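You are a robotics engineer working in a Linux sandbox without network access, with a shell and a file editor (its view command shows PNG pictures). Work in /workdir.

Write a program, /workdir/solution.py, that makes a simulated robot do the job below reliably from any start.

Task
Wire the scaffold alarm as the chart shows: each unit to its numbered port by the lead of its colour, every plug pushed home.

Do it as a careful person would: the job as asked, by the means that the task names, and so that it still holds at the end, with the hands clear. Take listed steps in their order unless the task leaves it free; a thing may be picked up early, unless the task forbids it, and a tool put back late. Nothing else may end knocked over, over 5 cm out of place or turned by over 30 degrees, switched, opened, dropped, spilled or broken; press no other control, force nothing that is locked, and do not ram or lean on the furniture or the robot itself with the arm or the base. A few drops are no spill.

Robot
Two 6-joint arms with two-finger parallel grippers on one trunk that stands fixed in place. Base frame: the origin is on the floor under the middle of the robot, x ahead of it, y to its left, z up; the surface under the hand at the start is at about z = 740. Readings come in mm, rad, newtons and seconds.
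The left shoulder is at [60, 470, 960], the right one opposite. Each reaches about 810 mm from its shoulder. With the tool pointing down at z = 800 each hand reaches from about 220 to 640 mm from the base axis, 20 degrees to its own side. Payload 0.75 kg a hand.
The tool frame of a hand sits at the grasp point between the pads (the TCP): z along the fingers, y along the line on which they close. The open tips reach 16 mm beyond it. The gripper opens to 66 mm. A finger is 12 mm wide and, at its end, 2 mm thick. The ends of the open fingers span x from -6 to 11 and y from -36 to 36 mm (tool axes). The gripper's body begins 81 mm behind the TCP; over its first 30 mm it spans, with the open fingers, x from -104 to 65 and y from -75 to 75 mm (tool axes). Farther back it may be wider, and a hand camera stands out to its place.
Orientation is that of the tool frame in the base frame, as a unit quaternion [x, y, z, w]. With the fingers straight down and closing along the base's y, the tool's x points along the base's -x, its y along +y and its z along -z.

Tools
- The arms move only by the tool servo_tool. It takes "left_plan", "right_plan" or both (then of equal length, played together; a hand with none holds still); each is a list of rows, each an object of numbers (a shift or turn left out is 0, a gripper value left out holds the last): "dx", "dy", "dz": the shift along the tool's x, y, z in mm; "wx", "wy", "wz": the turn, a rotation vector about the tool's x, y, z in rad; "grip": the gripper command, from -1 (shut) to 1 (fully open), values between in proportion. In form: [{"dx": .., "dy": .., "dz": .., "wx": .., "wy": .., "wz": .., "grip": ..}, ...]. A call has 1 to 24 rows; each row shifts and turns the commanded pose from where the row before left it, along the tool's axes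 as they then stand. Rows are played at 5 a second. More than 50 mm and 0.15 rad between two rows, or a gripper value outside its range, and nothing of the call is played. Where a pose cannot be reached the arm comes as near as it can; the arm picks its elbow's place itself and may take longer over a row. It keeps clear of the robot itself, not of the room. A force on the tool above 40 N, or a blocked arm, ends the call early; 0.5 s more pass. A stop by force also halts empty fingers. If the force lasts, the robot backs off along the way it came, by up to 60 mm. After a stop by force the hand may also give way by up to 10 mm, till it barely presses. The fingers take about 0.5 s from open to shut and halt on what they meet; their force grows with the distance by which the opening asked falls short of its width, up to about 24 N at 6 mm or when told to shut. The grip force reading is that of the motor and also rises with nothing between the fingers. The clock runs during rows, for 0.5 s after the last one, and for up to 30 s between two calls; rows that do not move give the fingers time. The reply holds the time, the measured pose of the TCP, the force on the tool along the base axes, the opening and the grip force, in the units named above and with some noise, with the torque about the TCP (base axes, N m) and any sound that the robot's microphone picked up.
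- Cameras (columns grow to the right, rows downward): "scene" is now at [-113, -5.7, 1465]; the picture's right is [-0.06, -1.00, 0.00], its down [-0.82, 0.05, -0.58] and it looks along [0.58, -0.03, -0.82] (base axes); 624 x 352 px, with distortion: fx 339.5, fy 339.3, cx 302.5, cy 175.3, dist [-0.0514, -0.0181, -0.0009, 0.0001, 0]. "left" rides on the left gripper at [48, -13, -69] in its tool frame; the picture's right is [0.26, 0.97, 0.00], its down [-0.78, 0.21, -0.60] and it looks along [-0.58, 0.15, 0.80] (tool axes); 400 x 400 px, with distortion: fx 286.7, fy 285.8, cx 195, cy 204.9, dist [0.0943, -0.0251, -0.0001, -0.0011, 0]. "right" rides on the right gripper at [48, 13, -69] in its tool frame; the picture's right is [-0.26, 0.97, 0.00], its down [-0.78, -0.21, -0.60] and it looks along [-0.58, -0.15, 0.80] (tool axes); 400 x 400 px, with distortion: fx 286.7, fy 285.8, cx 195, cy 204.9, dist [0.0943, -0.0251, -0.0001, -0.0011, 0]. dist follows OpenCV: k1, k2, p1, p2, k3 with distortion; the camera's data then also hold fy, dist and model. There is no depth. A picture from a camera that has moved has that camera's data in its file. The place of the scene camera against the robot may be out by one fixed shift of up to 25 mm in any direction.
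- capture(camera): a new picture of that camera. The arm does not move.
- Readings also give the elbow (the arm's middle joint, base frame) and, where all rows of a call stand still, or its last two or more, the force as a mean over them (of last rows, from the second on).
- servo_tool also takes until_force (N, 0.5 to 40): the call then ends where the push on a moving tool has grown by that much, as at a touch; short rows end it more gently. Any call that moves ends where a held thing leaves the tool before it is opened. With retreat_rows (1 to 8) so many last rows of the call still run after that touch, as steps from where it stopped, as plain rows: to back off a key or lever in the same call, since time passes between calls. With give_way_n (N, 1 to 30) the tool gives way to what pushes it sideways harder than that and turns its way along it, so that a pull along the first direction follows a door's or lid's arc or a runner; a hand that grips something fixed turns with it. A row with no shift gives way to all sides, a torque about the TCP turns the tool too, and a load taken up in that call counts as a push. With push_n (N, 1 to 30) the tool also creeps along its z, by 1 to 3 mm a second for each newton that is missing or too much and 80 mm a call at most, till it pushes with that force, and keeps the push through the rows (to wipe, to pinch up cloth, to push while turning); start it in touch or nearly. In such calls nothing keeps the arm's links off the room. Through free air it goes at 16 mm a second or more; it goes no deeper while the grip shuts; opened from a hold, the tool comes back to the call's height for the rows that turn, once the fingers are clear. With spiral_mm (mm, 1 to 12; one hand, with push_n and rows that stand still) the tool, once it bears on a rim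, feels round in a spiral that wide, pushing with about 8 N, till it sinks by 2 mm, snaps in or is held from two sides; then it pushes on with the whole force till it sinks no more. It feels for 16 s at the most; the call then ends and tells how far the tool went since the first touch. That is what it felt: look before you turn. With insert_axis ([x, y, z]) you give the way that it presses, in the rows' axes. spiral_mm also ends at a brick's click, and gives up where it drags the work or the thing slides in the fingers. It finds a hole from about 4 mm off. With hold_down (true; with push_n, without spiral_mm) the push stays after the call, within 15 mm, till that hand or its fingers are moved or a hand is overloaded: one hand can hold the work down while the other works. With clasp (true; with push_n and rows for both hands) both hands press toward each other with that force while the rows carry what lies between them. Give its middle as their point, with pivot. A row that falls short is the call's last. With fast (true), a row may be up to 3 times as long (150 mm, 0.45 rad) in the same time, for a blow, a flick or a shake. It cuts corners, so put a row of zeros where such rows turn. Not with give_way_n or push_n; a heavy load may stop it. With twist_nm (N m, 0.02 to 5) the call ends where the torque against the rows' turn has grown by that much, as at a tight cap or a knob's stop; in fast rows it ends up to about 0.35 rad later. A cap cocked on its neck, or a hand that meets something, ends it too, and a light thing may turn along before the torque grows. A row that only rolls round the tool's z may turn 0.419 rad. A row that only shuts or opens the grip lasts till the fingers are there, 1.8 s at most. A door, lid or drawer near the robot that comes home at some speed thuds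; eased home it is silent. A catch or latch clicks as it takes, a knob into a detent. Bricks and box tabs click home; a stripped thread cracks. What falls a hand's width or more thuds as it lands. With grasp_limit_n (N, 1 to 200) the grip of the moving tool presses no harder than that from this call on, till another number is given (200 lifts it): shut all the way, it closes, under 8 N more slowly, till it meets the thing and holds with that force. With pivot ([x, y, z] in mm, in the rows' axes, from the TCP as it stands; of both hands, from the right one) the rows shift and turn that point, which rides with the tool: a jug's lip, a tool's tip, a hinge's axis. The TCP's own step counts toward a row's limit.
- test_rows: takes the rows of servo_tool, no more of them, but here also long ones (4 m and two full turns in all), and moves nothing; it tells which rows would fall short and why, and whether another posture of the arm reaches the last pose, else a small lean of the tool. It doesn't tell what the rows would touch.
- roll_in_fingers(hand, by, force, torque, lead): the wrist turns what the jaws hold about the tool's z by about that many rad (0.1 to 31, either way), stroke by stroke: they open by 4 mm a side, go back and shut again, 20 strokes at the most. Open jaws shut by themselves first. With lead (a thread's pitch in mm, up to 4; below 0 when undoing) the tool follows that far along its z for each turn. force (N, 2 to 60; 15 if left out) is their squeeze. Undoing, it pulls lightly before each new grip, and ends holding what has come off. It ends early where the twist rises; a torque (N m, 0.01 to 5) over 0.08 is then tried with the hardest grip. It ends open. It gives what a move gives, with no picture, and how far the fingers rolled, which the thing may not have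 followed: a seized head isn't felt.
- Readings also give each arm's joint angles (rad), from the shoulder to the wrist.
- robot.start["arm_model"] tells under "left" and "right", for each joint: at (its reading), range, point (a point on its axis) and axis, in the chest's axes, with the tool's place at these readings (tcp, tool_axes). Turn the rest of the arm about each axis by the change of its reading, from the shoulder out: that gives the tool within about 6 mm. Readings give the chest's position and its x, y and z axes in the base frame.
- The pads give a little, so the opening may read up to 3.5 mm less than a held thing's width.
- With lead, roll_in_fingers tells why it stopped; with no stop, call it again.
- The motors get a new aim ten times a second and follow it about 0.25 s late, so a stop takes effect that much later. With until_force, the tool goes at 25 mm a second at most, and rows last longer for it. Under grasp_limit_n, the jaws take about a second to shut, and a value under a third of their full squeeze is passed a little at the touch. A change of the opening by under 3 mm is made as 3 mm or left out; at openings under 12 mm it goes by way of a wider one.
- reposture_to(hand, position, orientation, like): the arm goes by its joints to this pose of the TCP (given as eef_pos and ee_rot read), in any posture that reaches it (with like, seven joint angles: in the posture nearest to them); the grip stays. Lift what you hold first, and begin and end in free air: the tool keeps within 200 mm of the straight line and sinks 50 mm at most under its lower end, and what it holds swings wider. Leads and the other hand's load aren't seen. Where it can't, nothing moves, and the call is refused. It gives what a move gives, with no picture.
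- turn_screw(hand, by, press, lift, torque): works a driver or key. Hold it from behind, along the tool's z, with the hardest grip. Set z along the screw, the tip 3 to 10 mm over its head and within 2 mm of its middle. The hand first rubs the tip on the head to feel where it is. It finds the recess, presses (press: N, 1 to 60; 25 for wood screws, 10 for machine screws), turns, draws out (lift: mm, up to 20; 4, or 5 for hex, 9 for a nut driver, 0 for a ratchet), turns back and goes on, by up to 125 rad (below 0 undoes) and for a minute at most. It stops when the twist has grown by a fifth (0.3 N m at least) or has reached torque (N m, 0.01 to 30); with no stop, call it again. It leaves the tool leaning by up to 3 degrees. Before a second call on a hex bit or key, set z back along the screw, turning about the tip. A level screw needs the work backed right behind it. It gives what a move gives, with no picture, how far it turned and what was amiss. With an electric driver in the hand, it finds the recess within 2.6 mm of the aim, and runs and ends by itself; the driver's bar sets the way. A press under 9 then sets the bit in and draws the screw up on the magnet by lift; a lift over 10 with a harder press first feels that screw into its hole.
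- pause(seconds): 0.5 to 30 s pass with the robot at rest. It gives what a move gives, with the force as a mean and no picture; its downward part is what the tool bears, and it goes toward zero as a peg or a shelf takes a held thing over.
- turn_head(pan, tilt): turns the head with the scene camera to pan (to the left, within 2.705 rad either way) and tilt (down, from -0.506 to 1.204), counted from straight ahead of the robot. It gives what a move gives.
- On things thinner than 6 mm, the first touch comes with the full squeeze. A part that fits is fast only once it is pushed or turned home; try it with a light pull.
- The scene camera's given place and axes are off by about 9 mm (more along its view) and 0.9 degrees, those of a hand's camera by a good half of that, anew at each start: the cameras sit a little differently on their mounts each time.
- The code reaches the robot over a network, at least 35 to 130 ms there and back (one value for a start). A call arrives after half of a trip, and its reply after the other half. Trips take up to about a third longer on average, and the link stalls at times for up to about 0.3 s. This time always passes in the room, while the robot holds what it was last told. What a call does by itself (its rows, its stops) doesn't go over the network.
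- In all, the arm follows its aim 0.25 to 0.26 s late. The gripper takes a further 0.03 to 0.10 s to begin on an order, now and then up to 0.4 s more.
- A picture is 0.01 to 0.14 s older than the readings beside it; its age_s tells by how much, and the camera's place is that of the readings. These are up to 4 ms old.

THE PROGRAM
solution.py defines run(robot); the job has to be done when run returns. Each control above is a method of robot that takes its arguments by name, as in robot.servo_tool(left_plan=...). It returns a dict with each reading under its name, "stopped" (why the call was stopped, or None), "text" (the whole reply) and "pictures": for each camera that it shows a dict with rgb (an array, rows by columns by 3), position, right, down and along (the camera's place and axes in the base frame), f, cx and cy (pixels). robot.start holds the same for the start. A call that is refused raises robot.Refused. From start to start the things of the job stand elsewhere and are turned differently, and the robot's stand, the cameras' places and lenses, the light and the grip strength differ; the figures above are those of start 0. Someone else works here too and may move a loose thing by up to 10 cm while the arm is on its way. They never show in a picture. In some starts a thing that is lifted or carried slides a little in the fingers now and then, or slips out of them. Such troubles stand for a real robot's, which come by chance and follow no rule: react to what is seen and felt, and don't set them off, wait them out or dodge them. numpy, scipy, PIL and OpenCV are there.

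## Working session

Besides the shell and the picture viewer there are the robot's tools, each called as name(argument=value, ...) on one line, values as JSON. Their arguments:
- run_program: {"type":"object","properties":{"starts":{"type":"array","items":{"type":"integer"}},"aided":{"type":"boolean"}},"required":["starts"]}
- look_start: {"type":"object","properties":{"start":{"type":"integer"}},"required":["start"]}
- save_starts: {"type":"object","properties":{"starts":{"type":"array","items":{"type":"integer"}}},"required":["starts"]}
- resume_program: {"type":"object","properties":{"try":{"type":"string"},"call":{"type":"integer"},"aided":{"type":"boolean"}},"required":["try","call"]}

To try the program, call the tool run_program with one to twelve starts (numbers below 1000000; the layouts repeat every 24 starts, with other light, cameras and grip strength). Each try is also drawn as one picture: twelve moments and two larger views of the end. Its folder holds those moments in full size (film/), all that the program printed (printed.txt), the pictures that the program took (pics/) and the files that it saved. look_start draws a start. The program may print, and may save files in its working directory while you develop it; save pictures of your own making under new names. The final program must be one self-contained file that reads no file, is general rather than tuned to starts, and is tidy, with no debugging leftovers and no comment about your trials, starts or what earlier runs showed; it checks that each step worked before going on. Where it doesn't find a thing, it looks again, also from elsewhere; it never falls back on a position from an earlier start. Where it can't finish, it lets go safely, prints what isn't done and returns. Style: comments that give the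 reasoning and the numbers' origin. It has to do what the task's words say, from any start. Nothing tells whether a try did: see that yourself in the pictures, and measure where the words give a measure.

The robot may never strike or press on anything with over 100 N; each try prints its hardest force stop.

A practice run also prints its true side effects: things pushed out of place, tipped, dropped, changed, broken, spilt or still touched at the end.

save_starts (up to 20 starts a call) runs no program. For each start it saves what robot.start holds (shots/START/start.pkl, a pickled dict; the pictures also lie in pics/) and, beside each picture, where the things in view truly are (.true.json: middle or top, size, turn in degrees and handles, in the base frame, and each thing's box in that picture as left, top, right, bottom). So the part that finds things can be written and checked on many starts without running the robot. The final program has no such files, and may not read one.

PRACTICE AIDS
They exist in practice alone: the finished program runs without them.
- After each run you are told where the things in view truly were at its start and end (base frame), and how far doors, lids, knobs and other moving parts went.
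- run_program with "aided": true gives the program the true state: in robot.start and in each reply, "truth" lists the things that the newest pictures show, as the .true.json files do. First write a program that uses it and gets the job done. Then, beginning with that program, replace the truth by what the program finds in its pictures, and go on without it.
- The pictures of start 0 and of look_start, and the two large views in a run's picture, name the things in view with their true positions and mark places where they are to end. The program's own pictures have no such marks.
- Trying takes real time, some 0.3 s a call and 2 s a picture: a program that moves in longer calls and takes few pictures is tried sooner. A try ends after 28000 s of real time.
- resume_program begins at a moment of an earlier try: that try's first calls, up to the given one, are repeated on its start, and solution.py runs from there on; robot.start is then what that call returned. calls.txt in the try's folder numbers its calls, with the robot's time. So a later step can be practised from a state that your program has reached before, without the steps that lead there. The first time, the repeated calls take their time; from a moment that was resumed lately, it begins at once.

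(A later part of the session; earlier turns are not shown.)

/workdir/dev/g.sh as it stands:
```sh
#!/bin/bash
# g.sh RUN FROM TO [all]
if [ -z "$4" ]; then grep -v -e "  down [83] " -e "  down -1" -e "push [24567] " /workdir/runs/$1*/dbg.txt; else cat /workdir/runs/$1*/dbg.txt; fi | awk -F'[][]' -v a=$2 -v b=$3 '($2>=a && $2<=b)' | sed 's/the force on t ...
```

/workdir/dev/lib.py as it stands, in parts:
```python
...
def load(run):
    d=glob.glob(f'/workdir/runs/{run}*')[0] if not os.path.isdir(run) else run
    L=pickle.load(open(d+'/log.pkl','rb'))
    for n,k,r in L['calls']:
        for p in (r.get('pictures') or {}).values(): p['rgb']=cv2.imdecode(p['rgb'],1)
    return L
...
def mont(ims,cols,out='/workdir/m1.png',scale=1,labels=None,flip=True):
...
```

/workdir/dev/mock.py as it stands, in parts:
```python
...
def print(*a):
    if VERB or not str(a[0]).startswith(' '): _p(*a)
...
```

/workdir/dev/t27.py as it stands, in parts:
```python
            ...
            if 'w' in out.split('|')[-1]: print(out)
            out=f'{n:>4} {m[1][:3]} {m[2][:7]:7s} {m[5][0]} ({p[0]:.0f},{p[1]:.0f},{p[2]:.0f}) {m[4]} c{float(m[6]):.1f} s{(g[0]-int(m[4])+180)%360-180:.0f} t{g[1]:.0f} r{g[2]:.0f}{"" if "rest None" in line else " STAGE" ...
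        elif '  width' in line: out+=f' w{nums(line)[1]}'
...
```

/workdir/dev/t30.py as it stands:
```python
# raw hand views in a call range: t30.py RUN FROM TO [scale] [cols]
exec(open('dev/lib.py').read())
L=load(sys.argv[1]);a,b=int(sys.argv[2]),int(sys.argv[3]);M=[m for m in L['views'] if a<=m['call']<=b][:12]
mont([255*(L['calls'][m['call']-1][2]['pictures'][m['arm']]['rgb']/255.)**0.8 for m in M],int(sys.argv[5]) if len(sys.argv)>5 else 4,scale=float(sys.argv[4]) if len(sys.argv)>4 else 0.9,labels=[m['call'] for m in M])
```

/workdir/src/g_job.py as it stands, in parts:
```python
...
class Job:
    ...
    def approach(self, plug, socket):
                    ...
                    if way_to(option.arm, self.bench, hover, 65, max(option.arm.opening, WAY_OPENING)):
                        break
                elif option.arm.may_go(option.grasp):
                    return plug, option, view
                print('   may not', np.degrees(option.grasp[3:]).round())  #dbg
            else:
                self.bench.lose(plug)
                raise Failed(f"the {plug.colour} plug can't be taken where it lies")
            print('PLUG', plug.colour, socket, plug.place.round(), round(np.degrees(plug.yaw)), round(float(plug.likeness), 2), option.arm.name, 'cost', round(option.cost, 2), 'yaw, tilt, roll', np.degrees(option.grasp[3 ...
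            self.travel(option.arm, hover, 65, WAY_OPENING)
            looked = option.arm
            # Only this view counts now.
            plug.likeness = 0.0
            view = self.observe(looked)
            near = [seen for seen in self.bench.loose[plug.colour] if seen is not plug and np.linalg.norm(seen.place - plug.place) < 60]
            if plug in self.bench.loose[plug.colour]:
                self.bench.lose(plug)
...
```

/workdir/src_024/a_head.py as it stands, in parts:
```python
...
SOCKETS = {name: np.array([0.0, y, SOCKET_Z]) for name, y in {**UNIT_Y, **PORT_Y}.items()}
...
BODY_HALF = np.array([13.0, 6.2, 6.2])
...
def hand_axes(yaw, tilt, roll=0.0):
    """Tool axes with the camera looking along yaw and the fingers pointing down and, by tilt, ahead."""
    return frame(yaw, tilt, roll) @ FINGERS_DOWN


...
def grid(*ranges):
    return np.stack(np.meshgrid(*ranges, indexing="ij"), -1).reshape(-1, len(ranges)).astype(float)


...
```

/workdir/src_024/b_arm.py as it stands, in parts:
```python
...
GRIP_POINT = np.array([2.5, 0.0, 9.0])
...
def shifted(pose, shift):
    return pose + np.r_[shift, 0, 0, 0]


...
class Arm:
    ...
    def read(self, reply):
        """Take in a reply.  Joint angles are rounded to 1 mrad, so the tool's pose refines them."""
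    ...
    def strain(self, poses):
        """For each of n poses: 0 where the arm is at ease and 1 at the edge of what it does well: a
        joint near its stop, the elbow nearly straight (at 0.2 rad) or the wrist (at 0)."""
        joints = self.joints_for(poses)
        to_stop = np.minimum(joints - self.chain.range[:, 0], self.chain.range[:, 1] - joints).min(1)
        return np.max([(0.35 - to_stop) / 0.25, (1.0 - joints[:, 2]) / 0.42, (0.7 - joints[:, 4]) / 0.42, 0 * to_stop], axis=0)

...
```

```bash
cd /workdir && dev/g.sh 024_start490 49 66; dev/g.sh 024_start490 173 200; dev/g.sh 024_start490 513 626 | grep -v "work [0-9]* 0 " | head -70
```

```text
[49] swept {'red': [([-39.0, 134.0], -88, 0.88), ([-39.0, 500.0], 90, 0.7)], 'orange': [([-80.0, 396.0], 93, 0.96), ([-60.0, 31.0], -86, 0.9)], 'white
[49] PLUG green port 4 [ -25. -112.    6.] 90 0.85 right cost 2.26 ytr [ 90.  20. -16.]
[52]    seen [ -24.8 -107.3    6.4] 90 0.84 [-0.01 -0.    1.  ]
[53]    landing 0.0 21.0
[55]    above 17 [-0.4 -0.  17.2]
[60]    width 12.0 F [ 1.  1. -0.]
[60] Trying again: the green plug sits badly in the fingers
[62]    put down [ -84. -103.   10.]
[64] PLUG red port 1 [-39. 134.   6.] -88 0.88 left cost 0.68 ytr [-88.  20.   8.]
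[173] PLUG green port 4 [ -85. -107.    6.] 95 0.69 right cost 0.45 ytr [95. 28.  0.]
[176]    seen [ -84.3 -106.7    6.4] 95 0.74 [-0.   -0.02  1.  ]
[177]    landing 3.0 17.0
[179]    above 17 [ 0.1  0.4 16.6]
[183]    down -4 [-0.1 -1.2  1.1] 10
[186]    slid in [1.  2.2 4.6] [ 5.  4. -7.]
[188]    down 2 [0.8 1.7 2.3] 12
[191]    width 12.0 F [ 2.  1. -1.]
[194]    held 12.0 pin [-1.  -0.2 -0.3] pitch 0 0.63 grip [2.9 0.2 3.9]
[194] Trying again: the green plug sits badly in the fingers
[196]    put down [-167.   98.   10.]
[513]    search green [-167.    98.2    0. ] 0.62 [([-189.0, 134.0], 61, 0.88), ([-128.0, -207.0], -62, 0.86)]
[513] PLUG green MOTION [-128. -207.    6.] -62 0.86 right cost 0.28 ytr [-62.  24.   0.]
[515]    seen [-129.7 -202.4    9.6] -65 0.74 [-0.28 -0.06  0.96]
[516]    landing 18.0 21.0
[518]    above 17 [ 0.5  0.5 18.7]
[523]    slid in [0.3 0.8 6. ] [-3. -4. -5.]
[525]    down 2 [1.  1.1 2.9] 10
[528]    width 12.3 F [ 1.  1. -1.]
[531]    held 12.0 pin [10.4  0.2 -3. ] pitch -21 0.68 grip [-8.3 -0.2 -8.8]
[534]    near (0, 0) [-3.1 -0.3 -1.4] slant 0
[538]    missed [ 49. -12.]
[540]    held 12.0 pin [-0.1 -0.3  0. ] pitch -1 0.5 grip [-8.   0.2 -9.4]
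[543]    near (0, 2) [-2.7  1.8  0.3] slant 0
[546]    near (0, 2) [-2.5  1.3 -0.6] slant 0
[549]    near (0, 2) [-3.   0.4  0.6] slant 0
[554]    slid [50. -6.]
[555]    work -8 0 [  -5.5 -188.2   29. ] [5. 3. 0.]  
[558]    held 12.0 pin [-0.3 -0.1  0.3] pitch 1 0.4 grip [-7.8  0.3 -9.4]
[561]    near (0, -2) [-2.2  0.2 -3.1] slant 0
[567]    slid [ 49. -12.]
[568]    work -8 0 [   7.2 -190.7   33.4] [6. 3. 1.]  
[569]    work -15 7 [   0.9 -191.1   28.9] [1. 1. 0.]  
[571] Trying again: the green plug didn't go into MOTION
[572] Letting go where the hand is: stopped in row 12 (right hand): 40N
[576]    search green [ -91.  -182.6    0. ] 0.62 [([-27.0, -191.0], 9, 0.82)]
[578]    search green [-188.8   68.2    1.6] 0.62 [([-184.0, 61.0], 66, 0.82), ([-27.0, -191.0], 9, 0.82)]
[578] PLUG green MOTION [ -27. -191.    8.] 9 0.82 right cost 1.22 ytr [-5. 20. -8.]
[580]    seen [ -34.1 -191.5   13.4] 8 0.86 [0.17 0.62 0.77]
[581]    landing -12.0 17.0
[583]    above 17 [-4.   1.8 15.5]
[587]    slid in [-3.   0.4  3.8] [-9. -3.  7.]
[589]    down 2 [-1.7 -0.   2.8] 5
[592]    width 11.8 F [ 1. -1.  1.]
[594]    held 11.8 pin [-0.3  0.   0.1] pitch 1 0.56 grip [-6.9 -0.  -2.7]
[597]    near (0, 0) [-12.2  -3.3 -10.6] slant 0
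[600]    near (0, 0) [-9.2 -0.3 -6.4] slant 0
[603]    near (0, 0) [-9.4 -0.5 -6.2] slant 0
[607] Trying again: the green plug has slipped out
[611]    search green [ -28.4 -191.3    0. ] 0.62 [([-20.0, -192.0], 6, 0.89)]
[613]    search green [-183.7   60.7    1.6] 0.62 [([-20.0, -192.0], 6, 0.89), ([-183.0, 62.0], 75, 0.84)]
[613] PLUG green MOTION [ -20. -192.   33.] 6 0.89 right cost 0.79 ytr [ 6. 29. 45.]
[615]    seen [ -20.2 -192.2   32.8] 8 0.83 [ 0.15 -0.6   0.78]
[616]    landing -6 21.0
[618]    above 17 [-4.5  2.  12.6]
[619]    above 21 [-2.   1.1 18.3]
[620]    above 17 [-1.7 -1.1 15. ]
[623]    down 0 [1.  0.6 3. ] 0
[624]    width 0.0 F [-3. -2.  3.]
[624] Trying again: the fingers didn't close on the green plug
[626] PLUG blue port 5 [-168.   22.    7.] -102 0.91 right cost 0.62 ytr [-102.   24.    0.]
```

```bash
cd /workdir && python3 - <<'E'
exec(open('dev/lib.py').read())
L=load('024_start490')
want=[52,176,515,580,615,699]
M=[m for m in L['views'] if 513<=m['call']<=615 or m['call'] in want]
print([m['call'] for m in M])
M=M[:15]
mont([255*(L['calls'][m['call']-1][2]['pictures'][m['arm']]['rgb']/255.)**0.8 for m in M],5,scale=0.9,labels=[m['call'] for m in M])
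E
```

```text
[52, 176, 513, 515, 524, 531, 540, 558, 576, 578, 580, 588, 594, 611, 613, 615, 699]
```

View /workdir/m1.png

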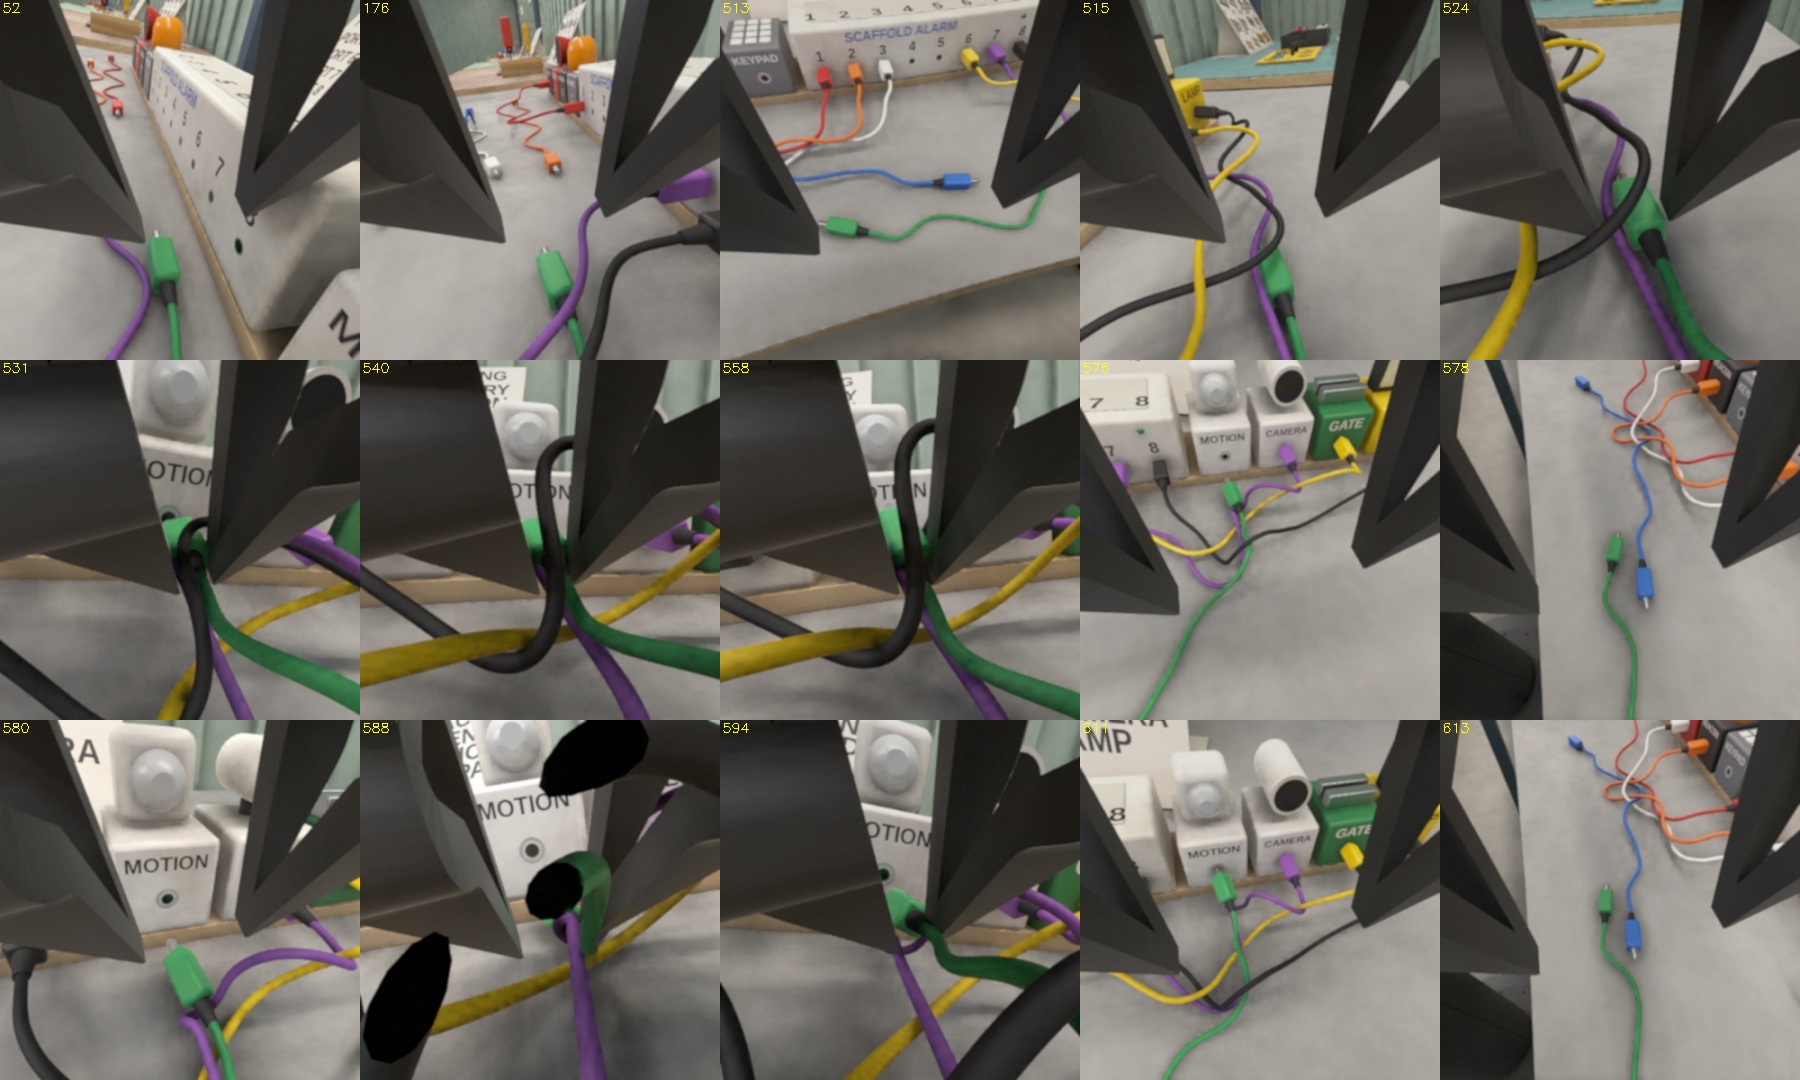

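```bash
cd /workdir && cat dev/t55.py | head -30; cat > dev/t63.py <<'E'
exec(open('dev/lib.py').read())
L=load('024_start490')
class R: start=L['start']
job=Job(R); m=[m for m in L['views'] if m['call']==194][0]
job.calibration.values=m['cal']; print(m['cal'][:4])
for arm in job.arms:
  for place in (GRIP_POINT,m['held'][1]):
    tilt, roll = grid(np.radians([12,20,28,36]), np.radians(np.arange(-48, 49, 6))).T
    home = np.column_stack([SOCKETS['port 4'] - X * BODY_HALF[0] - hand_axes(0.0, tilt, roll) @ (place - GRIP_POINT), 0 * tilt, tilt, roll])
    s=np.max([arm.strain(shifted(home, X * along)) for along in (-35, 0, 12)], axis=0).reshape(4,-1)
    print(arm.name,place.round(1),s.min(1),np.degrees(roll[s.argmin(1)]))
E
python3 dev/t63.py; dev/g.sh 024_start480 395 445 | cut -c1-130; dev/g.sh 024_start493 425 445
```

```text
# order of work on swept layouts (no motion)
exec(open('dev/lib.py').read())
import re
class Mock:
    def __init__(s,start): s.start=start
for d in sorted(glob.glob(f'runs/{sys.argv[1]}*')):
    L=pickle.load(open(d+'/log.pkl','rb'));job=Job(Mock(L['start']));job.calibration.values=L['views'][-1]['cal']
    line=[l for l in open(d+'/dbg.txt') if 'swept' in l][0];S=eval(line[line.index('{'):]);B=job.bench
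    for c,ps in S.items():
        B.loose[c]=[Plug(c,np.r_[p[0],6.2],frame(np.radians(p[1])),.9) for p in ps]
        if len(ps)==1: t=B.trace(c);B.loose[c].append(t)
    out='';t=time.time()
    while c:=job.next_lead():
        B.loose[c]+=B.traces[c];B.traces[c]=[]
        p,s=job.next_end(c);b=0
        if len(B.loose[c])==1: b=sum(sum(np.linalg.norm(q.place-cord_end(e)) for e in CHART[c])<CORD_LENGTH+15 for o in CHART if o!=c for q in B.loose[o]+B.traces[o])
        out+=f" {c[:3]}{'P' if s in PORT_Y else 'U'}"+(f'({b:.1f})' if b>0.05 else '')
        B.forget(p);B.seated.add(s);B.tow(c,cord_end(s))
    print(d[-3:],out,round(time.time()-t))
[501.03 -99.14 738.62   0.  ]
left [2.5 0.  9. ] [0.89 0.85 0.87 0.82] [-48. -36. -30. -30.]
left [ 6.9 -0.2 11.1] [0.89 0.84 0.84 0.78] [-48. -36. -30. -30.]
right [2.5 0.  9. ] [0.02 0.02 0.   0.  ] [12.  0.  0. -6.]
right [ 6.9 -0.2 11.1] [0.   0.02 0.   0.  ] [12.  6.  0. -6.]
[395] PLUG blue port 5 [-68. 199.   6.] -31 1.01 left cost 3.13 ytr [-31.  20.   8.] rest [-165.    142.      8.93    0.52    0.35
[397]    seen [-73.5 182.2   6.3] -48 0.73 [-0.01 -0.01  1.  ]
[398]    landing -6.0 21.0
[400]    above 17 [-0.  -0.7 17. ]
[404]    down -4 [0.8 0.  0.5] 8
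[406]    width 11.9 F [ 3. -4. -1.]
[409] Trying again: the left hand did not get where it was sent
[411] Letting go where the hand is: the left hand did not get where it was sent
[415]    search blue [-122.   177.5    0. ] 0.62 [([-114.0, 158.0], 1, 0.75)]
[417]    search blue [-171.3  441.9    1.6] 0.62 [([-174.0, 451.0], 80, 0.91), ([-114.0, 158.0], 1, 0.75)]
[417] PLUG blue port 5 [-114.  158.    7.] 1 0.75 right cost 1.24 ytr [ 1. 20.  8.]
[420]    seen [-115.7  159.     6.8] 2 0.73 [-0.02  0.08  1.  ]
[421]    landing -27.0 21.0
[423]    above 17 [ 4.6 -0.  16.7]
[424]    above 21 [ 2.6 -0.4 19.9]
[425]    above 17 [ 2.8  0.8 20.8]
[430]    slid in [2.6 2.6 9.3] [ -8. -15.   2.]
[432]    down 2 [2.5 0.2 5.3] 1
[434]    width 11.9 F [-2. -6.  4.]
[435]    drawn back 12.9
[437] Trying again: stopped in row 9 (right hand): 40N
[438] Letting go where the hand is: stopped in row 8 (right hand): 40N
[442]    search blue [-125.6  145.4    0. ] 0.62 [([-121.0, 127.0], -7, 0.9)]
[444]    search blue [-174.   248.4    1.6] 0.62 [([-120.0, 126.0], -9, 0.89)]
[426]    near (0, 0) [-2.4  0.1 -0.5] slant 0
[427]    work 0 0 [ 0.9 54.1 35.6] [-14.  14.   5.]  
[428]    work 3 0 [ 2.1 54.3 35.5] [-18.  13.   3.]  
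[429]    work 7 0 [ 3.6 54.8 35.6] [-22.  12.   3.]  
[430]    work 12 0 [ 5.1 54.2 35.4] [-29.  13.   5.]  
[431]    work 18 0 [ 5.9 54.7 35.4] [-31.  11.   3.]  
[432]    work 22 7 [ 9.8 53.8 35.5] [-1.  1.  4.] snap stopped
[433]    work 22 0 [10.  54.7 35.1] [-38.  12.   4.] snap 
[434]    home [ 22. -12.]
[437] Trying again: the left hand did not get where it was sent
[439]    search white [-209.7  298.6    1.6] 0.62 [([-194.0, 272.0], 90, 0.85)]
[439] PLUG white SIREN [-194.  272.    6.] 90 0.85 left cost 0.32 ytr [90. 24.  0.]
[441]    seen [-194.5  272.5    7.3] 92 0.73 [-0.07  0.06  1.  ]
[442]    landing -3.0 21.0
[444]    above 17 [-0.2 -1.4 17.6]
```

```bash
cd /workdir && python3 - <<'E'
exec(open('dev/lib.py').read())
for run,rng in (('024_start480',range(406,413)),('024_start480',range(436,440)),('024_start493',range(434,439))):
    L=pickle.load(open(glob.glob(f'runs/{run}*')[0]+'/log.pkl','rb'))
    print(run,L['views'][-1]['cal'][:3])
    for c in rng:
        n,k,r=L['calls'][c-1]
        h='left' if 'left_plan' in k or k.get('hand')=='left' else 'right'
        t=r.get('text','')
        print(c,n,h,len(k.get(h+'_plan',[])),r.get(h+'_eef_pos'),r.get(h+'_contact_force'),r.get(h+'_joint angles'),r.get(h+'_gripper_width'),'|',t.split('\n')[0][:230])
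E
```

```text
024_start480 [500.6  -97.22 739.  ]
406 servo_tool left 3 [421.6, 87.6, 758.1] [3.4, -3.7, -0.8] [0.808, 0.705, 0.0, 1.613, 0.024, 0.483, -0.108] 11.9 | t: 618.4
407 servo_tool left 24 [369.3, 69.6, 789.6] [16.6, 12.6, 2.8] [1.07, 0.784, 0.0, 1.34, -0.454, 1.114, 1.791] 11.9 | t: 623.8
408 servo_tool left 2 [369.6, 69.1, 776.0] [15.0, 12.8, 4.8] [1.07, 0.81, 0.0, 1.342, -0.463, 1.084, 1.806] 11.9 | t: 624.8
409 reposture_to left 0 [373.8, 74.8, 772.0] [5.0, -1.2, 2.6] [1.059, 0.817, 0.0, 1.347, -0.473, 1.082, 1.806] 11.9 | t: 625.6
410 servo_tool left 11 [367.9, 70.4, 770.8] [18.3, 17.8, 6.2] [1.073, 0.82, 0.0, 1.344, -0.468, 1.084, 1.82] 11.9 | t: 628.5
411 reposture_to left 0 [373.1, 75.2, 767.8] [4.5, 0.8, 2.8] [1.063, 0.827, 0.0, 1.344, -0.478, 1.084, 1.817] 11.9 | t: 629.4
412 servo_tool left 3 [373.3, 75.5, 767.7] [2.3, 4.4, 2.2] [1.061, 0.827, 0.0, 1.344, -0.478, 1.084, 1.82] 15.7 | t: 630.6
024_start480 [500.6  -97.22 739.  ]
436 capture right 0 None None None None | taken
437 servo_tool right 23 [379.6, 44.8, 831.4] [-2.1, -9.9, -2.6] [1.115, 0.857, 0.0, 1.044, -0.372, 0.99, 1.285] 12.9 | t: 676.8
438 servo_tool right 12 [369.9, 43.7, 810.9] [4.5, 0.2, -3.0] [1.115, 0.827, 0.0, 1.176, -0.36, 0.831, 0.92] 12.9 | t: 679.1
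439 servo_tool right 3 [366.2, 43.9, 810.3] [1.7, 1.4, 0.6] [1.121, 0.829, 0.0, 1.176, -0.356, 0.84, 0.922] 19.9 | t: 680.5
024_start493 [548.09   3.91 736.59]
434 servo_tool left 2 [534.6, 53.4, 790.1] [24.4, -2.7, -1.3] [0.752, 0.915, 0.0, 1.087, -0.154, 0.705, 0.89] 11.9 | t: 732.1
435 servo_tool left 3 [517.1, 44.9, 785.6] [6.2, 5.3, -0.3] [0.778, 0.915, 0.0, 1.094, -0.141, 0.733, 0.887] 21.2 | t: 733.5
436 servo_tool left 9 [443.0, 25.3, 820.6] [10.3, -12.0, -3.9] [0.892, 0.745, 0.0, 1.288, -0.141, 0.749, 0.958] 20.0 | t: 736.0
437 reposture_to left 0 [441.6, 26.7, 816.5] [0.6, 0.4, 3.3] [0.892, 0.75, 0.0, 1.292, -0.141, 0.749, 0.958] 20.0 | t: 736.8
438 servo_tool left 23 [339.7, 206.4, 886.5] [8.1, -8.0, -2.2] [0.752, 0.209, 0.0, 1.902, 0.01, 0.995, 2.314] 65.5 | t: 742.0
```

```bash
cd /workdir && python3 dev/t30.py 024_start480 397 446 0.9 5
```

```text
(no output)
```

View /workdir/m1.png

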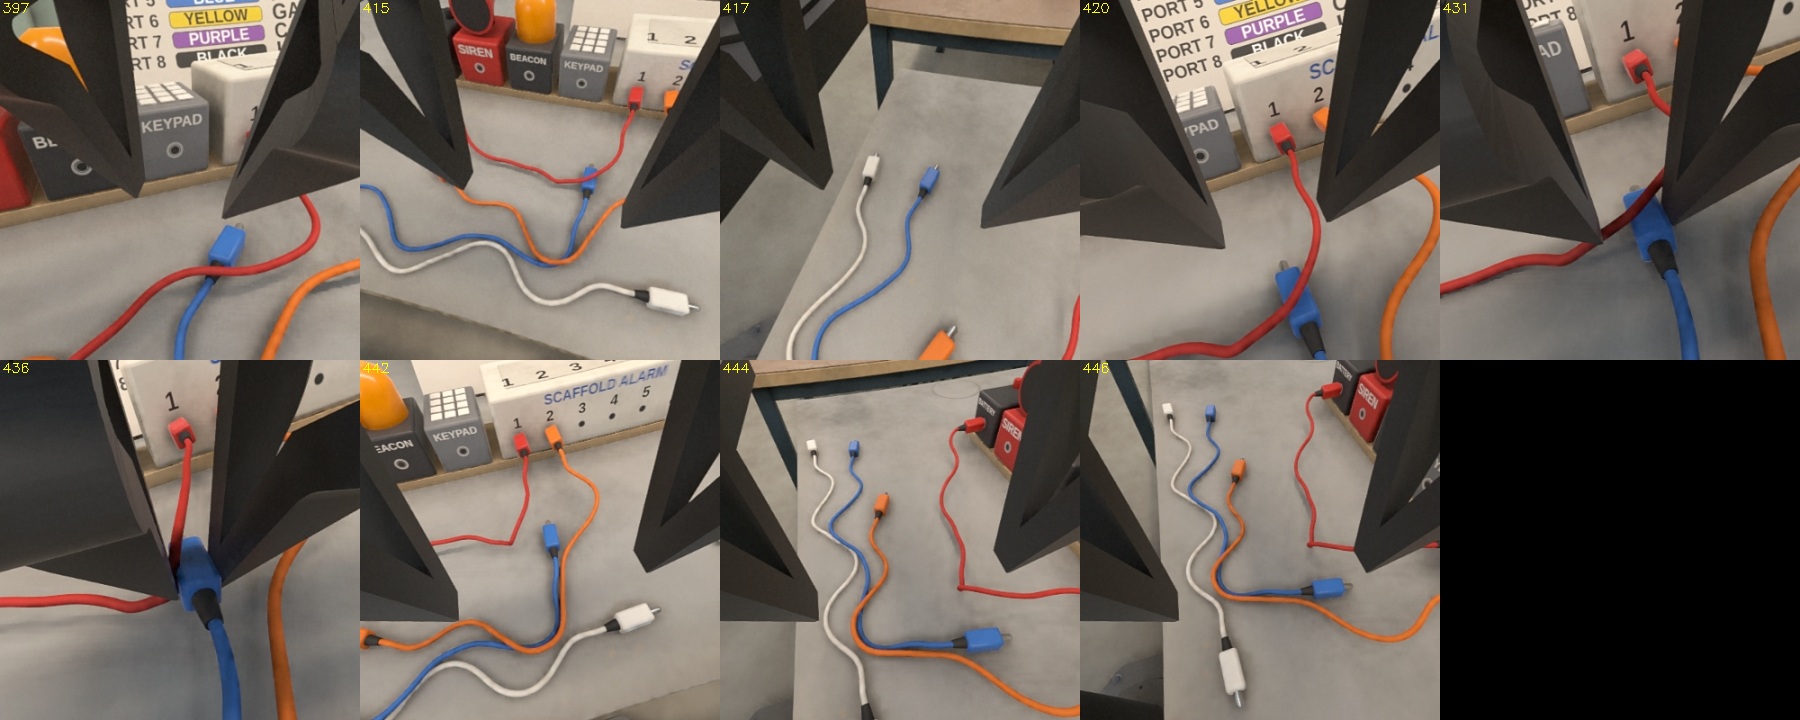

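```bash
cd /workdir && python3 - <<'E'
exec(open('dev/lib.py').read())
for run,rng in (('024_start493',range(431,437)),):
    L=pickle.load(open(glob.glob(f'runs/{run}*')[0]+'/log.pkl','rb'))
    for c in rng:
        n,k,r=L['calls'][c-1]
        h='left'
        t=r.get('text','')
        rows=k.get(h+'_plan',[])
        print(c,n,len(rows),np.sum([[x.get(a,0) for a in ('dx','dy','dz','wx','wy','wz')] for x in rows],0).round(3),r.get(h+'_eef_pos'),r.get(h+'_contact_force'),'|',[l[:330] for l in t.split('\n') if not l.startswith(('left_','right_','chest','head'))])
E
cat runs/024*/dbg.txt runs/021*/dbg.txt | grep -oE "(width|drawn back|lifted|held) [0-9.]+" | sort | uniq -c | awk '{printf "%s %s:%s  ",$2,$NF,$1}'
```

```text
431 servo_tool 1 [-12.43   6.18  -1.47  -0.    -0.02  -0.01] [531.6, 54.5, 789.9] [-31.6, 11.2, 2.9] | ['t: 727.4', "left joints allow a turn about the tool's z of: [3.84, -2.094]", 'stops so far: 2, the hardest at 40 N']
432 servo_tool 7 [-8.04  4.76 -1.64 -0.   -0.01 -0.01] [535.2, 54.0, 789.9] [-1.3, 0.7, 3.6] | ['t: 729.6', "left joints allow a turn about the tool's z of: [3.84, -2.094]", 'heard: snap', 'stops so far: 3, the hardest at 40 N', 'stopped in row 7 (left hand): the force on the tool passed its limit at 40 N (the readings are from after the stop); the commanded pose is now the measured one']
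433 servo_tool 1 [-35.92  28.38   1.79  -0.02  -0.05  -0.04] [535.4, 54.7, 789.5] [-38.4, 12.0, 4.5] | ['t: 730.4', "left joints allow a turn about the tool's z of: [3.84, -2.094]", 'stops so far: 3, the hardest at 40 N']
434 servo_tool 2 [ 36.59 -26.26  -3.87   0.02   0.05   0.03] [534.6, 53.4, 790.1] [24.4, -2.7, -1.3] | ['t: 732.1', "left joints allow a turn about the tool's z of: [3.84, -2.094]", 'stops so far: 3, the hardest at 40 N']
435 servo_tool 3 [0. 0. 0. 0. 0. 0.] [517.1, 44.9, 785.6] [6.2, 5.3, -0.3] | ['t: 733.5', "left joints allow a turn about the tool's z of: [3.84, -2.094]", 'stops so far: 3, the hardest at 40 N']
436 servo_tool 9 [ 38.13 -19.11 -61.48   0.01   0.02   0.01] [443.0, 25.3, 820.6] [10.3, -12.0, -3.9] | ['t: 736.0', "left joints allow a turn about the tool's z of: [4.014, -2.094]", 'stops so far: 3, the hardest at 40 N']
drawn 11.9:1  drawn 12.0:3  drawn 12.1:1  drawn 12.2:1  drawn 12.9:1  held 11.6:1  held 11.7:19  held 11.8:71  held 11.9:197  held 12.0:69  held 12.1:61  held 12.2:28  held 12.3:2  held 12.6:1  lifted 12.2:1  lifted 16.2:1  width 0.0:7  width 10.9:1  width 11.7:16  width 11.8:41  width 11.9:156  width 12.0:64  width 12.1:52  width 12.2:21  width 12.3:2  width 12.4:2  width 12.5:1  width 12.9:2  width 13.8:1  width 14.6:1  width 15.6:1  width 16.0:2  width 16.2:1  width 17.0:2  width 6.2:1  
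```

```bash
cd /workdir && python3 - <<'E'
exec(open('dev/lib.py').read())
import re
F=[]
for d in sorted(glob.glob('runs/024*')+glob.glob('runs/021*')):
    L=pickle.load(open(d+'/log.pkl','rb'))
    T=open(d+'/dbg.txt').read()
    for m in re.finditer(r'\[(\d+)\]    (home|missed|jammed|slid) \[',T):
        c=int(m[1]);n,k,r=L['calls'][c-1];h='left' if 'left_plan' in k else 'right'
        if 'plan' not in ''.join(k): continue
        f=r[h+'_contact_force'];p=L['calls'][c-2][2];q=L['calls'][c-3][2]
        big=lambda kk:np.linalg.norm([[x.get(a,0) for a in ('dx','dy','dz')] for x in kk.get(h+'_plan',[{}])],axis=1).max()
        F.append(f[0])
        if f[0]>13 or f[0]<-20: print(d[-3:],c,m[2],f,'prev',p.get(h+'_contact_force'),bool(p.get('stopped')),bool(q.get('stopped')),round(big(L['calls'][c-2][1])),round(big(k)),r.get('heard'))
print(np.percentile(F,[1,10,50,90,99]))
E
```

```text
493 434 home [24.4, -2.7, -1.3] prev [-38.4, 12.0, 4.5] False True 46 45 None
[-12.1   -6.16  -1.8    3.2    8.13]
```

```bash
cd /workdir && dev/g.sh 024_start482 156 200 | cut -c1-110 | head -40; python3 dev/t30.py 024_start482 156 203 0.9 6
```

```text
[156]    search white [-88.5 349.4   1.6] 0.62 [([-94.0, 396.0], 88, 0.65)]
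[156] PLUG white SIREN [-94. 396.   6.] 88 0.65 left cost 0.25 ytr [88. 24.  0.]
[158]    seen [-93.8 394.5   6.5] 87 0.66 [-0.    0.05  1.  ]
[159]    landing -3.0 17.0
[161]    above 17 [ 0.1  0.3 16.9]
[165]    down -4 [-1.6 -2.9 -0.9] 11
[167]    width 12.1 F [ 0.  1. -0.]
[170]    held 12.1 pin [ 0.2  0.1 -0.2] pitch -1 0.77 grip [-5.4 -0.1  2.5]
[173]    near (0, 0) [-2.9  0.1 -0.5] slant 0
[174]    work 0 0 [  1.2 319.8  35.5] [-6.  4.  3.]  
[175]    work 3 0 [  6.7 320.7  37.3] [-7.  5.  2.]  
[176]    work 7 0 [ 10.4 322.   38.7] [-4.  2.  2.]  
[177]    slid [24. 12.]
[178]    work -8 0 [  3.4 322.7  34.9] [ 5. -3. -2.]  
[179]    work -15 7 [ -6.4 318.7  29.8] [ 5. -4. -0.]  
[182]    held 12.1 pin [-0.  -0.1  1.5] pitch 3 0.74 grip [-5.3 -0.   2.2]
[185]    near (0, 2) [-2.6  0.   2.6] slant 0
[186]    work 0 0 [  0.8 319.5  38.5] [-7.  4.  2.]  
[187]    work 3 0 [  6.2 320.2  39.5] [-6.  4.  2.]  
[188]    work 7 0 [  9.8 321.4  40.9] [-7.  5.  2.]  
[189]    work 12 0 [ 11.4 321.5  41.7] [-15.   7.   2.]  
[190]    slid [22. 12.]
[191]    work -8 0 [  3.3 319.7  38.4] [ 5. -2. -2.]  
[192]    work -15 7 [ -4.4 316.7  34.9] [ 1. -2. -0.]  
[194] Trying again: the white plug didn't go into SIREN
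[196]    put down [-158.  243.   10.]
[200]    search white [-157.9  242.7    0. ] 0.62 [([-154.0, 242.0], 43, 0.78)]
[200] PLUG white SIREN [-154.  242.    6.] 43 0.78 left cost 0.47 ytr [43. 24.  0.]
```

View /workdir/m1.png

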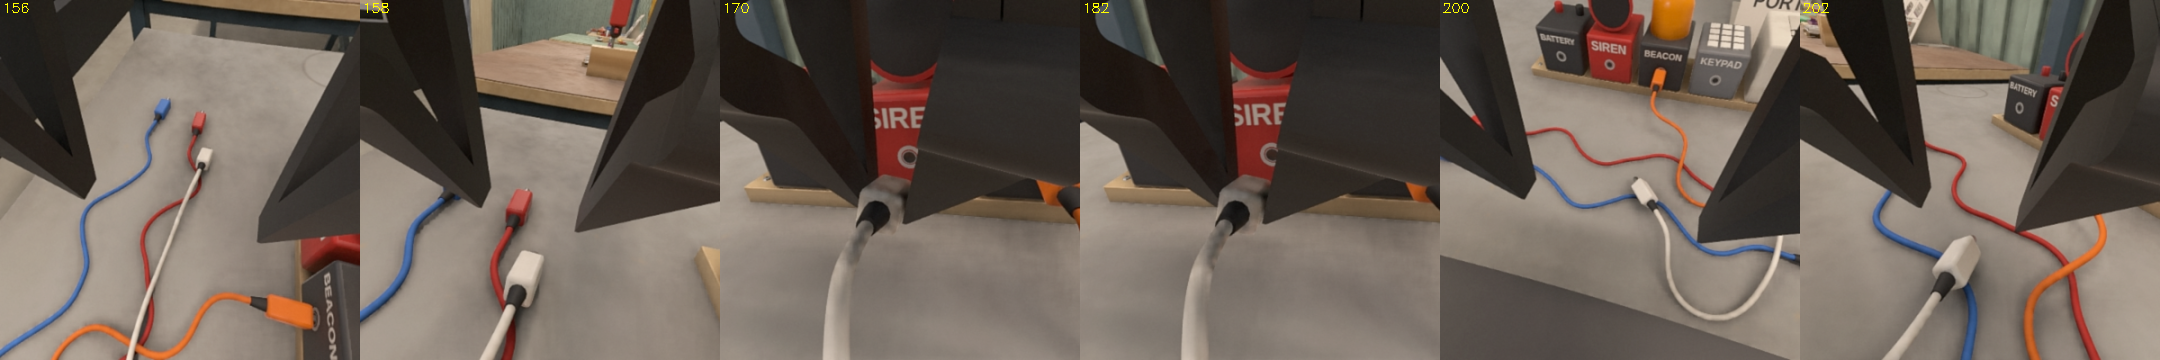

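```bash
cd /workdir && grep swept runs/024_start488/dbg.txt | cut -c1-700; grep -E "PLUG|Trying|Letting|Another" runs/024_start488/dbg.txt | sed 's/yaw, tilt, roll/ytr/; s/ rest None//; s/the force on the tool passed its limit//' | cut -c1-130 | awk '/PLUG/{p=/purple|green/} p||!/PLUG/' | head -50; python3 - <<'E'
exec(open('dev/lib.py').read())
L=load('024_start488')
import re
T=open('runs/024_start488/dbg.txt').read().split('\n')
cs=[];p=False
for l in T:
    if 'PLUG' in l: p='purple' in l
    if p and ' seen ' in l: cs.append(int(l[1:l.index(']')]))
M=[m for m in L['views'] if m['call'] in cs][:10]
mont([255*(L['calls'][m['call']-1][2]['pictures'][m['arm']]['rgb']/255.)**0.8 for m in M],5,scale=0.9,labels=[m['call'] for m in M])
E
```

```text
[49] swept {'red': [([-124.0, 53.0], -96, 0.79), ([-103.0, 414.0], 88, 0.78)], 'orange': [([-26.0, 472.0], 85, 1.01), ([-52.0, 108.0], -92, 0.76)], 'white': [([-199.0, 24.0], -87, 0.83), ([-229.0, 387.0], 84, 0.72)], 'green': [([-127.0, -487.0], -89, 0.95), ([-143.0, -124.0], 93, 0.88)], 'blue': [([-154.0, 43.0], -89, 0.81), ([-176.0, 406.0], 95, 0.76)], 'yellow': [([-160.0, -466.0], -82, 0.78), ([-215.0, -104.0], 98, 0.64)], 'purple': [([-24.0, 11.0], 89, 0.95), ([-24.0, -352.0], -92, 0.8)], 'black': [([-42.0, -488.0], -79, 0.96), ([-104.0, -133.0], 98, 0.87)]}
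[49] PLUG purple CAMERA [ -24. -352.    6.] -92 0.8 right cost 1.78 ytr [-78.  24.  16.]
[107] PLUG green port 4 [-143. -124.    7.] 93 0.88 right cost 1.05 ytr [93. 32.  0.]
[159] PLUG purple port 7 [-20.   7.   6.] 58 0.81 right cost 3.28 ytr [ 58.  32. -24.]
[164] Trying again: stopped in row 4 (right hand):  at 40 N (the readings are from after the stop); the commanded pose is now the 
[166] PLUG purple port 7 [-20.   6.   7.] 53 0.84 right cost 3.64 ytr [ 53.  36. -24.]
[172] Trying again: stopped in row 4 (right hand):  at 40 N (the readings are from after the stop); the commanded pose is now the 
[174] PLUG purple port 7 [-20.   5.   7.] 53 0.83 right cost 3.61 ytr [ 53.  28. -24.]
[189] Trying again: no clear way for the right hand
[189] Letting go where the hand is: no clear way for the right hand
[193] PLUG purple port 7 [-19.   8.   6.] 56 0.82 right cost 4.17 ytr [ 56.  40. -24.]
[197] Trying again: stopped in row 4 (right hand):  at 40 N (the readings are from after the stop); the commanded pose is now the 
[197] PLUG purple port 7 [-20.   7.   8.] 50 0.86 right cost 4.06 ytr [ 50.  32. -24.]
[202] Trying again: stopped in row 3 (right hand):  at 42 N (the readings are from after the stop); the commanded pose is now the 
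[243] PLUG green MOTION [-143. -253.    7.] -87 0.88 right cost 0.17 ytr [-87.  24.   0.]
[269] PLUG purple port 7 [-20.   7.   7.] 51 0.84 right cost 3.7 ytr [ 51.  40. -24.]
[274] Trying again: stopped in row 4 (right hand):  at 40 N (the readings are from after the stop); the commanded pose is now the 
[276] PLUG purple port 7 [-20.   7.   7.] 52 0.81 right cost 3.78 ytr [ 52.  36. -24.]
[291] Trying again: no clear way for the right hand
[291] Letting go where the hand is: no clear way for the right hand
[400] PLUG purple port 7 [-21.   9.   7.] 52 0.9 right cost 3.32 ytr [ 52.  28. -16.]
[406] Trying again: stopped in row 3 (right hand):  at 53 N (the readings are from after the stop); the commanded pose is now the 
[449] Trying again: the purple plug can't be taken where it lies
[489] Trying again: stopped in row 11 (right hand): the held thing left the tool; the commanded pose is now the measured one
[625] Trying again: the purple plug can't be taken where it lies
[627] Trying again: the purple plug can't be taken where it lies
[629] Trying again: the purple plug can't be taken where it lies
[631] Trying again: the purple plug can't be taken where it lies
```

View /workdir/m1.png

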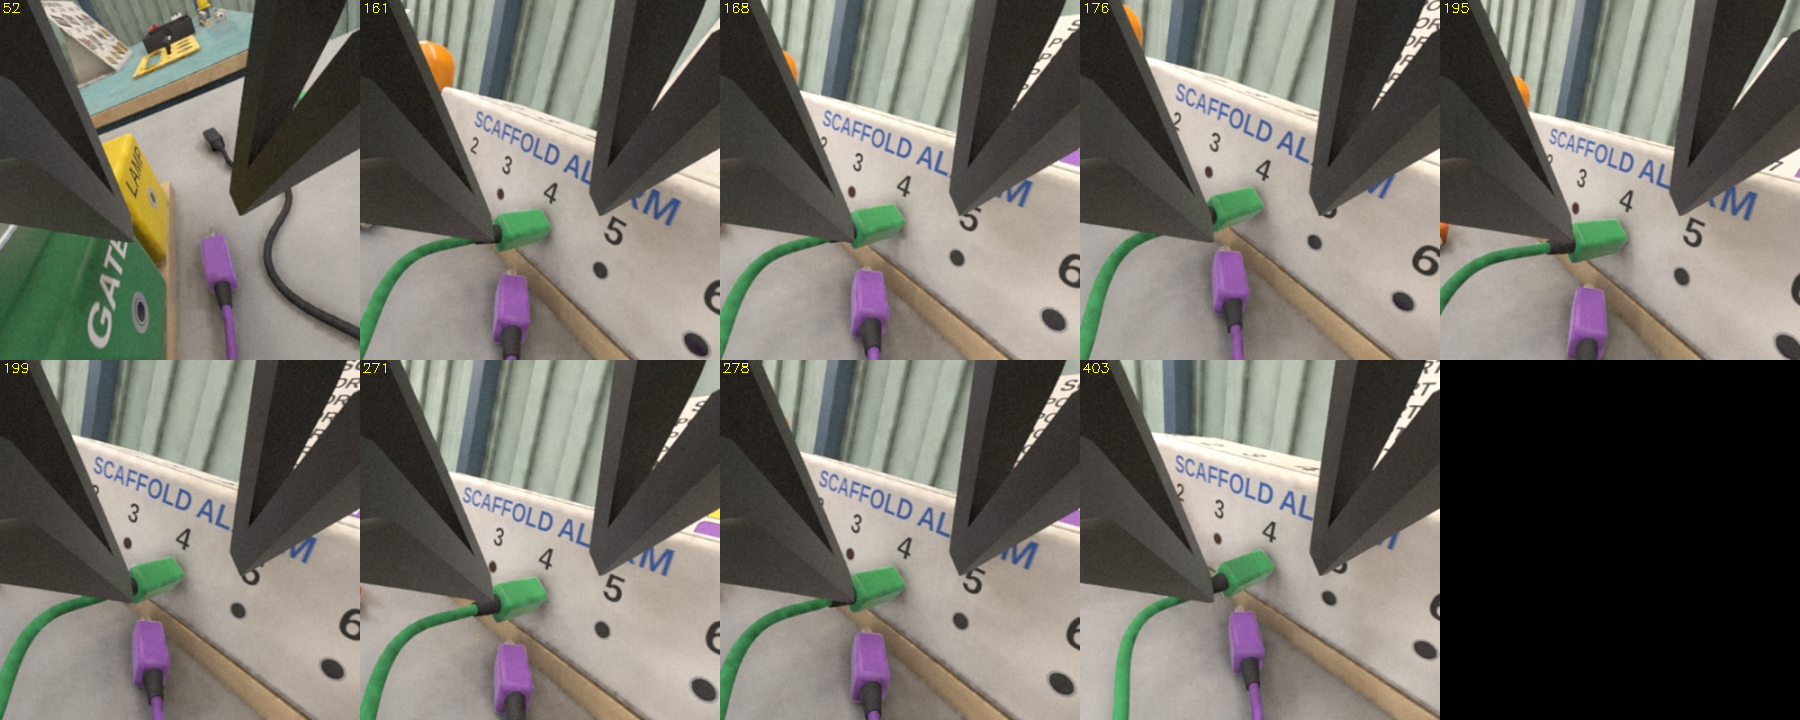

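```bash
cd /workdir && for f in runs/024*/dbg.txt runs/021*/dbg.txt runs/016*/dbg.txt; do awk -v f=$f '/width 12\.[3-9]|width 13|drawn back 12\.[3-9]/{p=1;n=0;printf "%s: ",substr(f,15,3)} p&&/width|held|home|missed|jammed|slid|Trying|drawn|lifted/{gsub(/ +/," ");printf "%s; ",substr($0,1,48);n++} p&&(/home|Trying/||n>5){p=0;print ""}' $f; done | cut -c1-260; grep -B2 "can't be taken" runs/016_start162/dbg.txt | cut -c1-170 | head -8
```

```text
480: [435] drawn back 12.9; [437] Trying again: stopped in row 9 (right hand; 
482: [459] width 12.5 F [ 1. -0. 1.]; [462] held 12.1 pin [-0.7 -0.3 -0.1] pitch 0 0.6; [469] missed [24. 0.]; [471] held 12.1 pin [-0. -0.2 0. ] pitch 0 0.62 ; [478] missed [24. 0.]; [480] held 12.1 pin [0.2 0.1 0.1] pitch 0 0.64 g; 
485: [172] width 12.3 F [-6. 8. 8.]; [175] held 11.8 pin [2.4 1.2 2.1] pitch 1 0.74 g; [182] missed [24. 0.]; [184] held 11.8 pin [-0. -0. 0.1] pitch 0 0.74 g; [195] home [24. 0.]; 
486: [545] width 13.8 F [-2. -1. 10.]; [545] Trying again: the black plug sits badly in; 
490: [528] width 12.3 F [ 1. 1. -1.]; [531] held 12.0 pin [10.4 0.2 -3. ] pitch -21 0.; [538] missed [ 49. -12.]; [540] held 12.0 pin [-0.1 -0.3 0. ] pitch -1 0.5; [554] slid [50. -6.]; [558] held 12.0 pin [-0.3 -0.1 0.3] pitch 1 0.4 ; 
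243: [195] width 12.9 F [-3. -0. 7.]; [198] held 12.6 pin [-1.5 -0.9 -0.3] pitch 1 0.6; [208] home [23. 6.]; 
244: [259] width 12.4 F [-6. -6. 12.]; [259] Trying again: the black plug sits badly in; 
259: [158] width 12.4 F [-8. 2. 8.]; [158] Trying again: the orange plug sits badly i; 
263: [325] width 12.9 F [ 1. -1. -3.]; [327] Trying again: the red plug has slipped out; 
163: [384] width 12.4 F [-2. 2. 3.]; [387] held 12.1 pin [-3.4 0.1 7.8] pitch 13 0.7 ; [387] Trying again: the green plug sits badly in; 
[786] Letting go where the hand is: stopped in row 5 (right hand): the force on the tool passed its limit at 40 N (the readings are from after the stop); the commanded po
[790]    search yellow [-19.8 -54.1   0. ] 0.62 [([-3.0, -65.0], 14, 0.71)]
[790] Trying again: the yellow plug can't be taken where it lies
[790] Trying again: the yellow plug can't be taken where it lies
[790] Trying again: the yellow plug can't be taken where it lies
[790] Trying again: the yellow plug can't be taken where it lies
[790] Trying again: the yellow plug can't be taken where it lies
--
```

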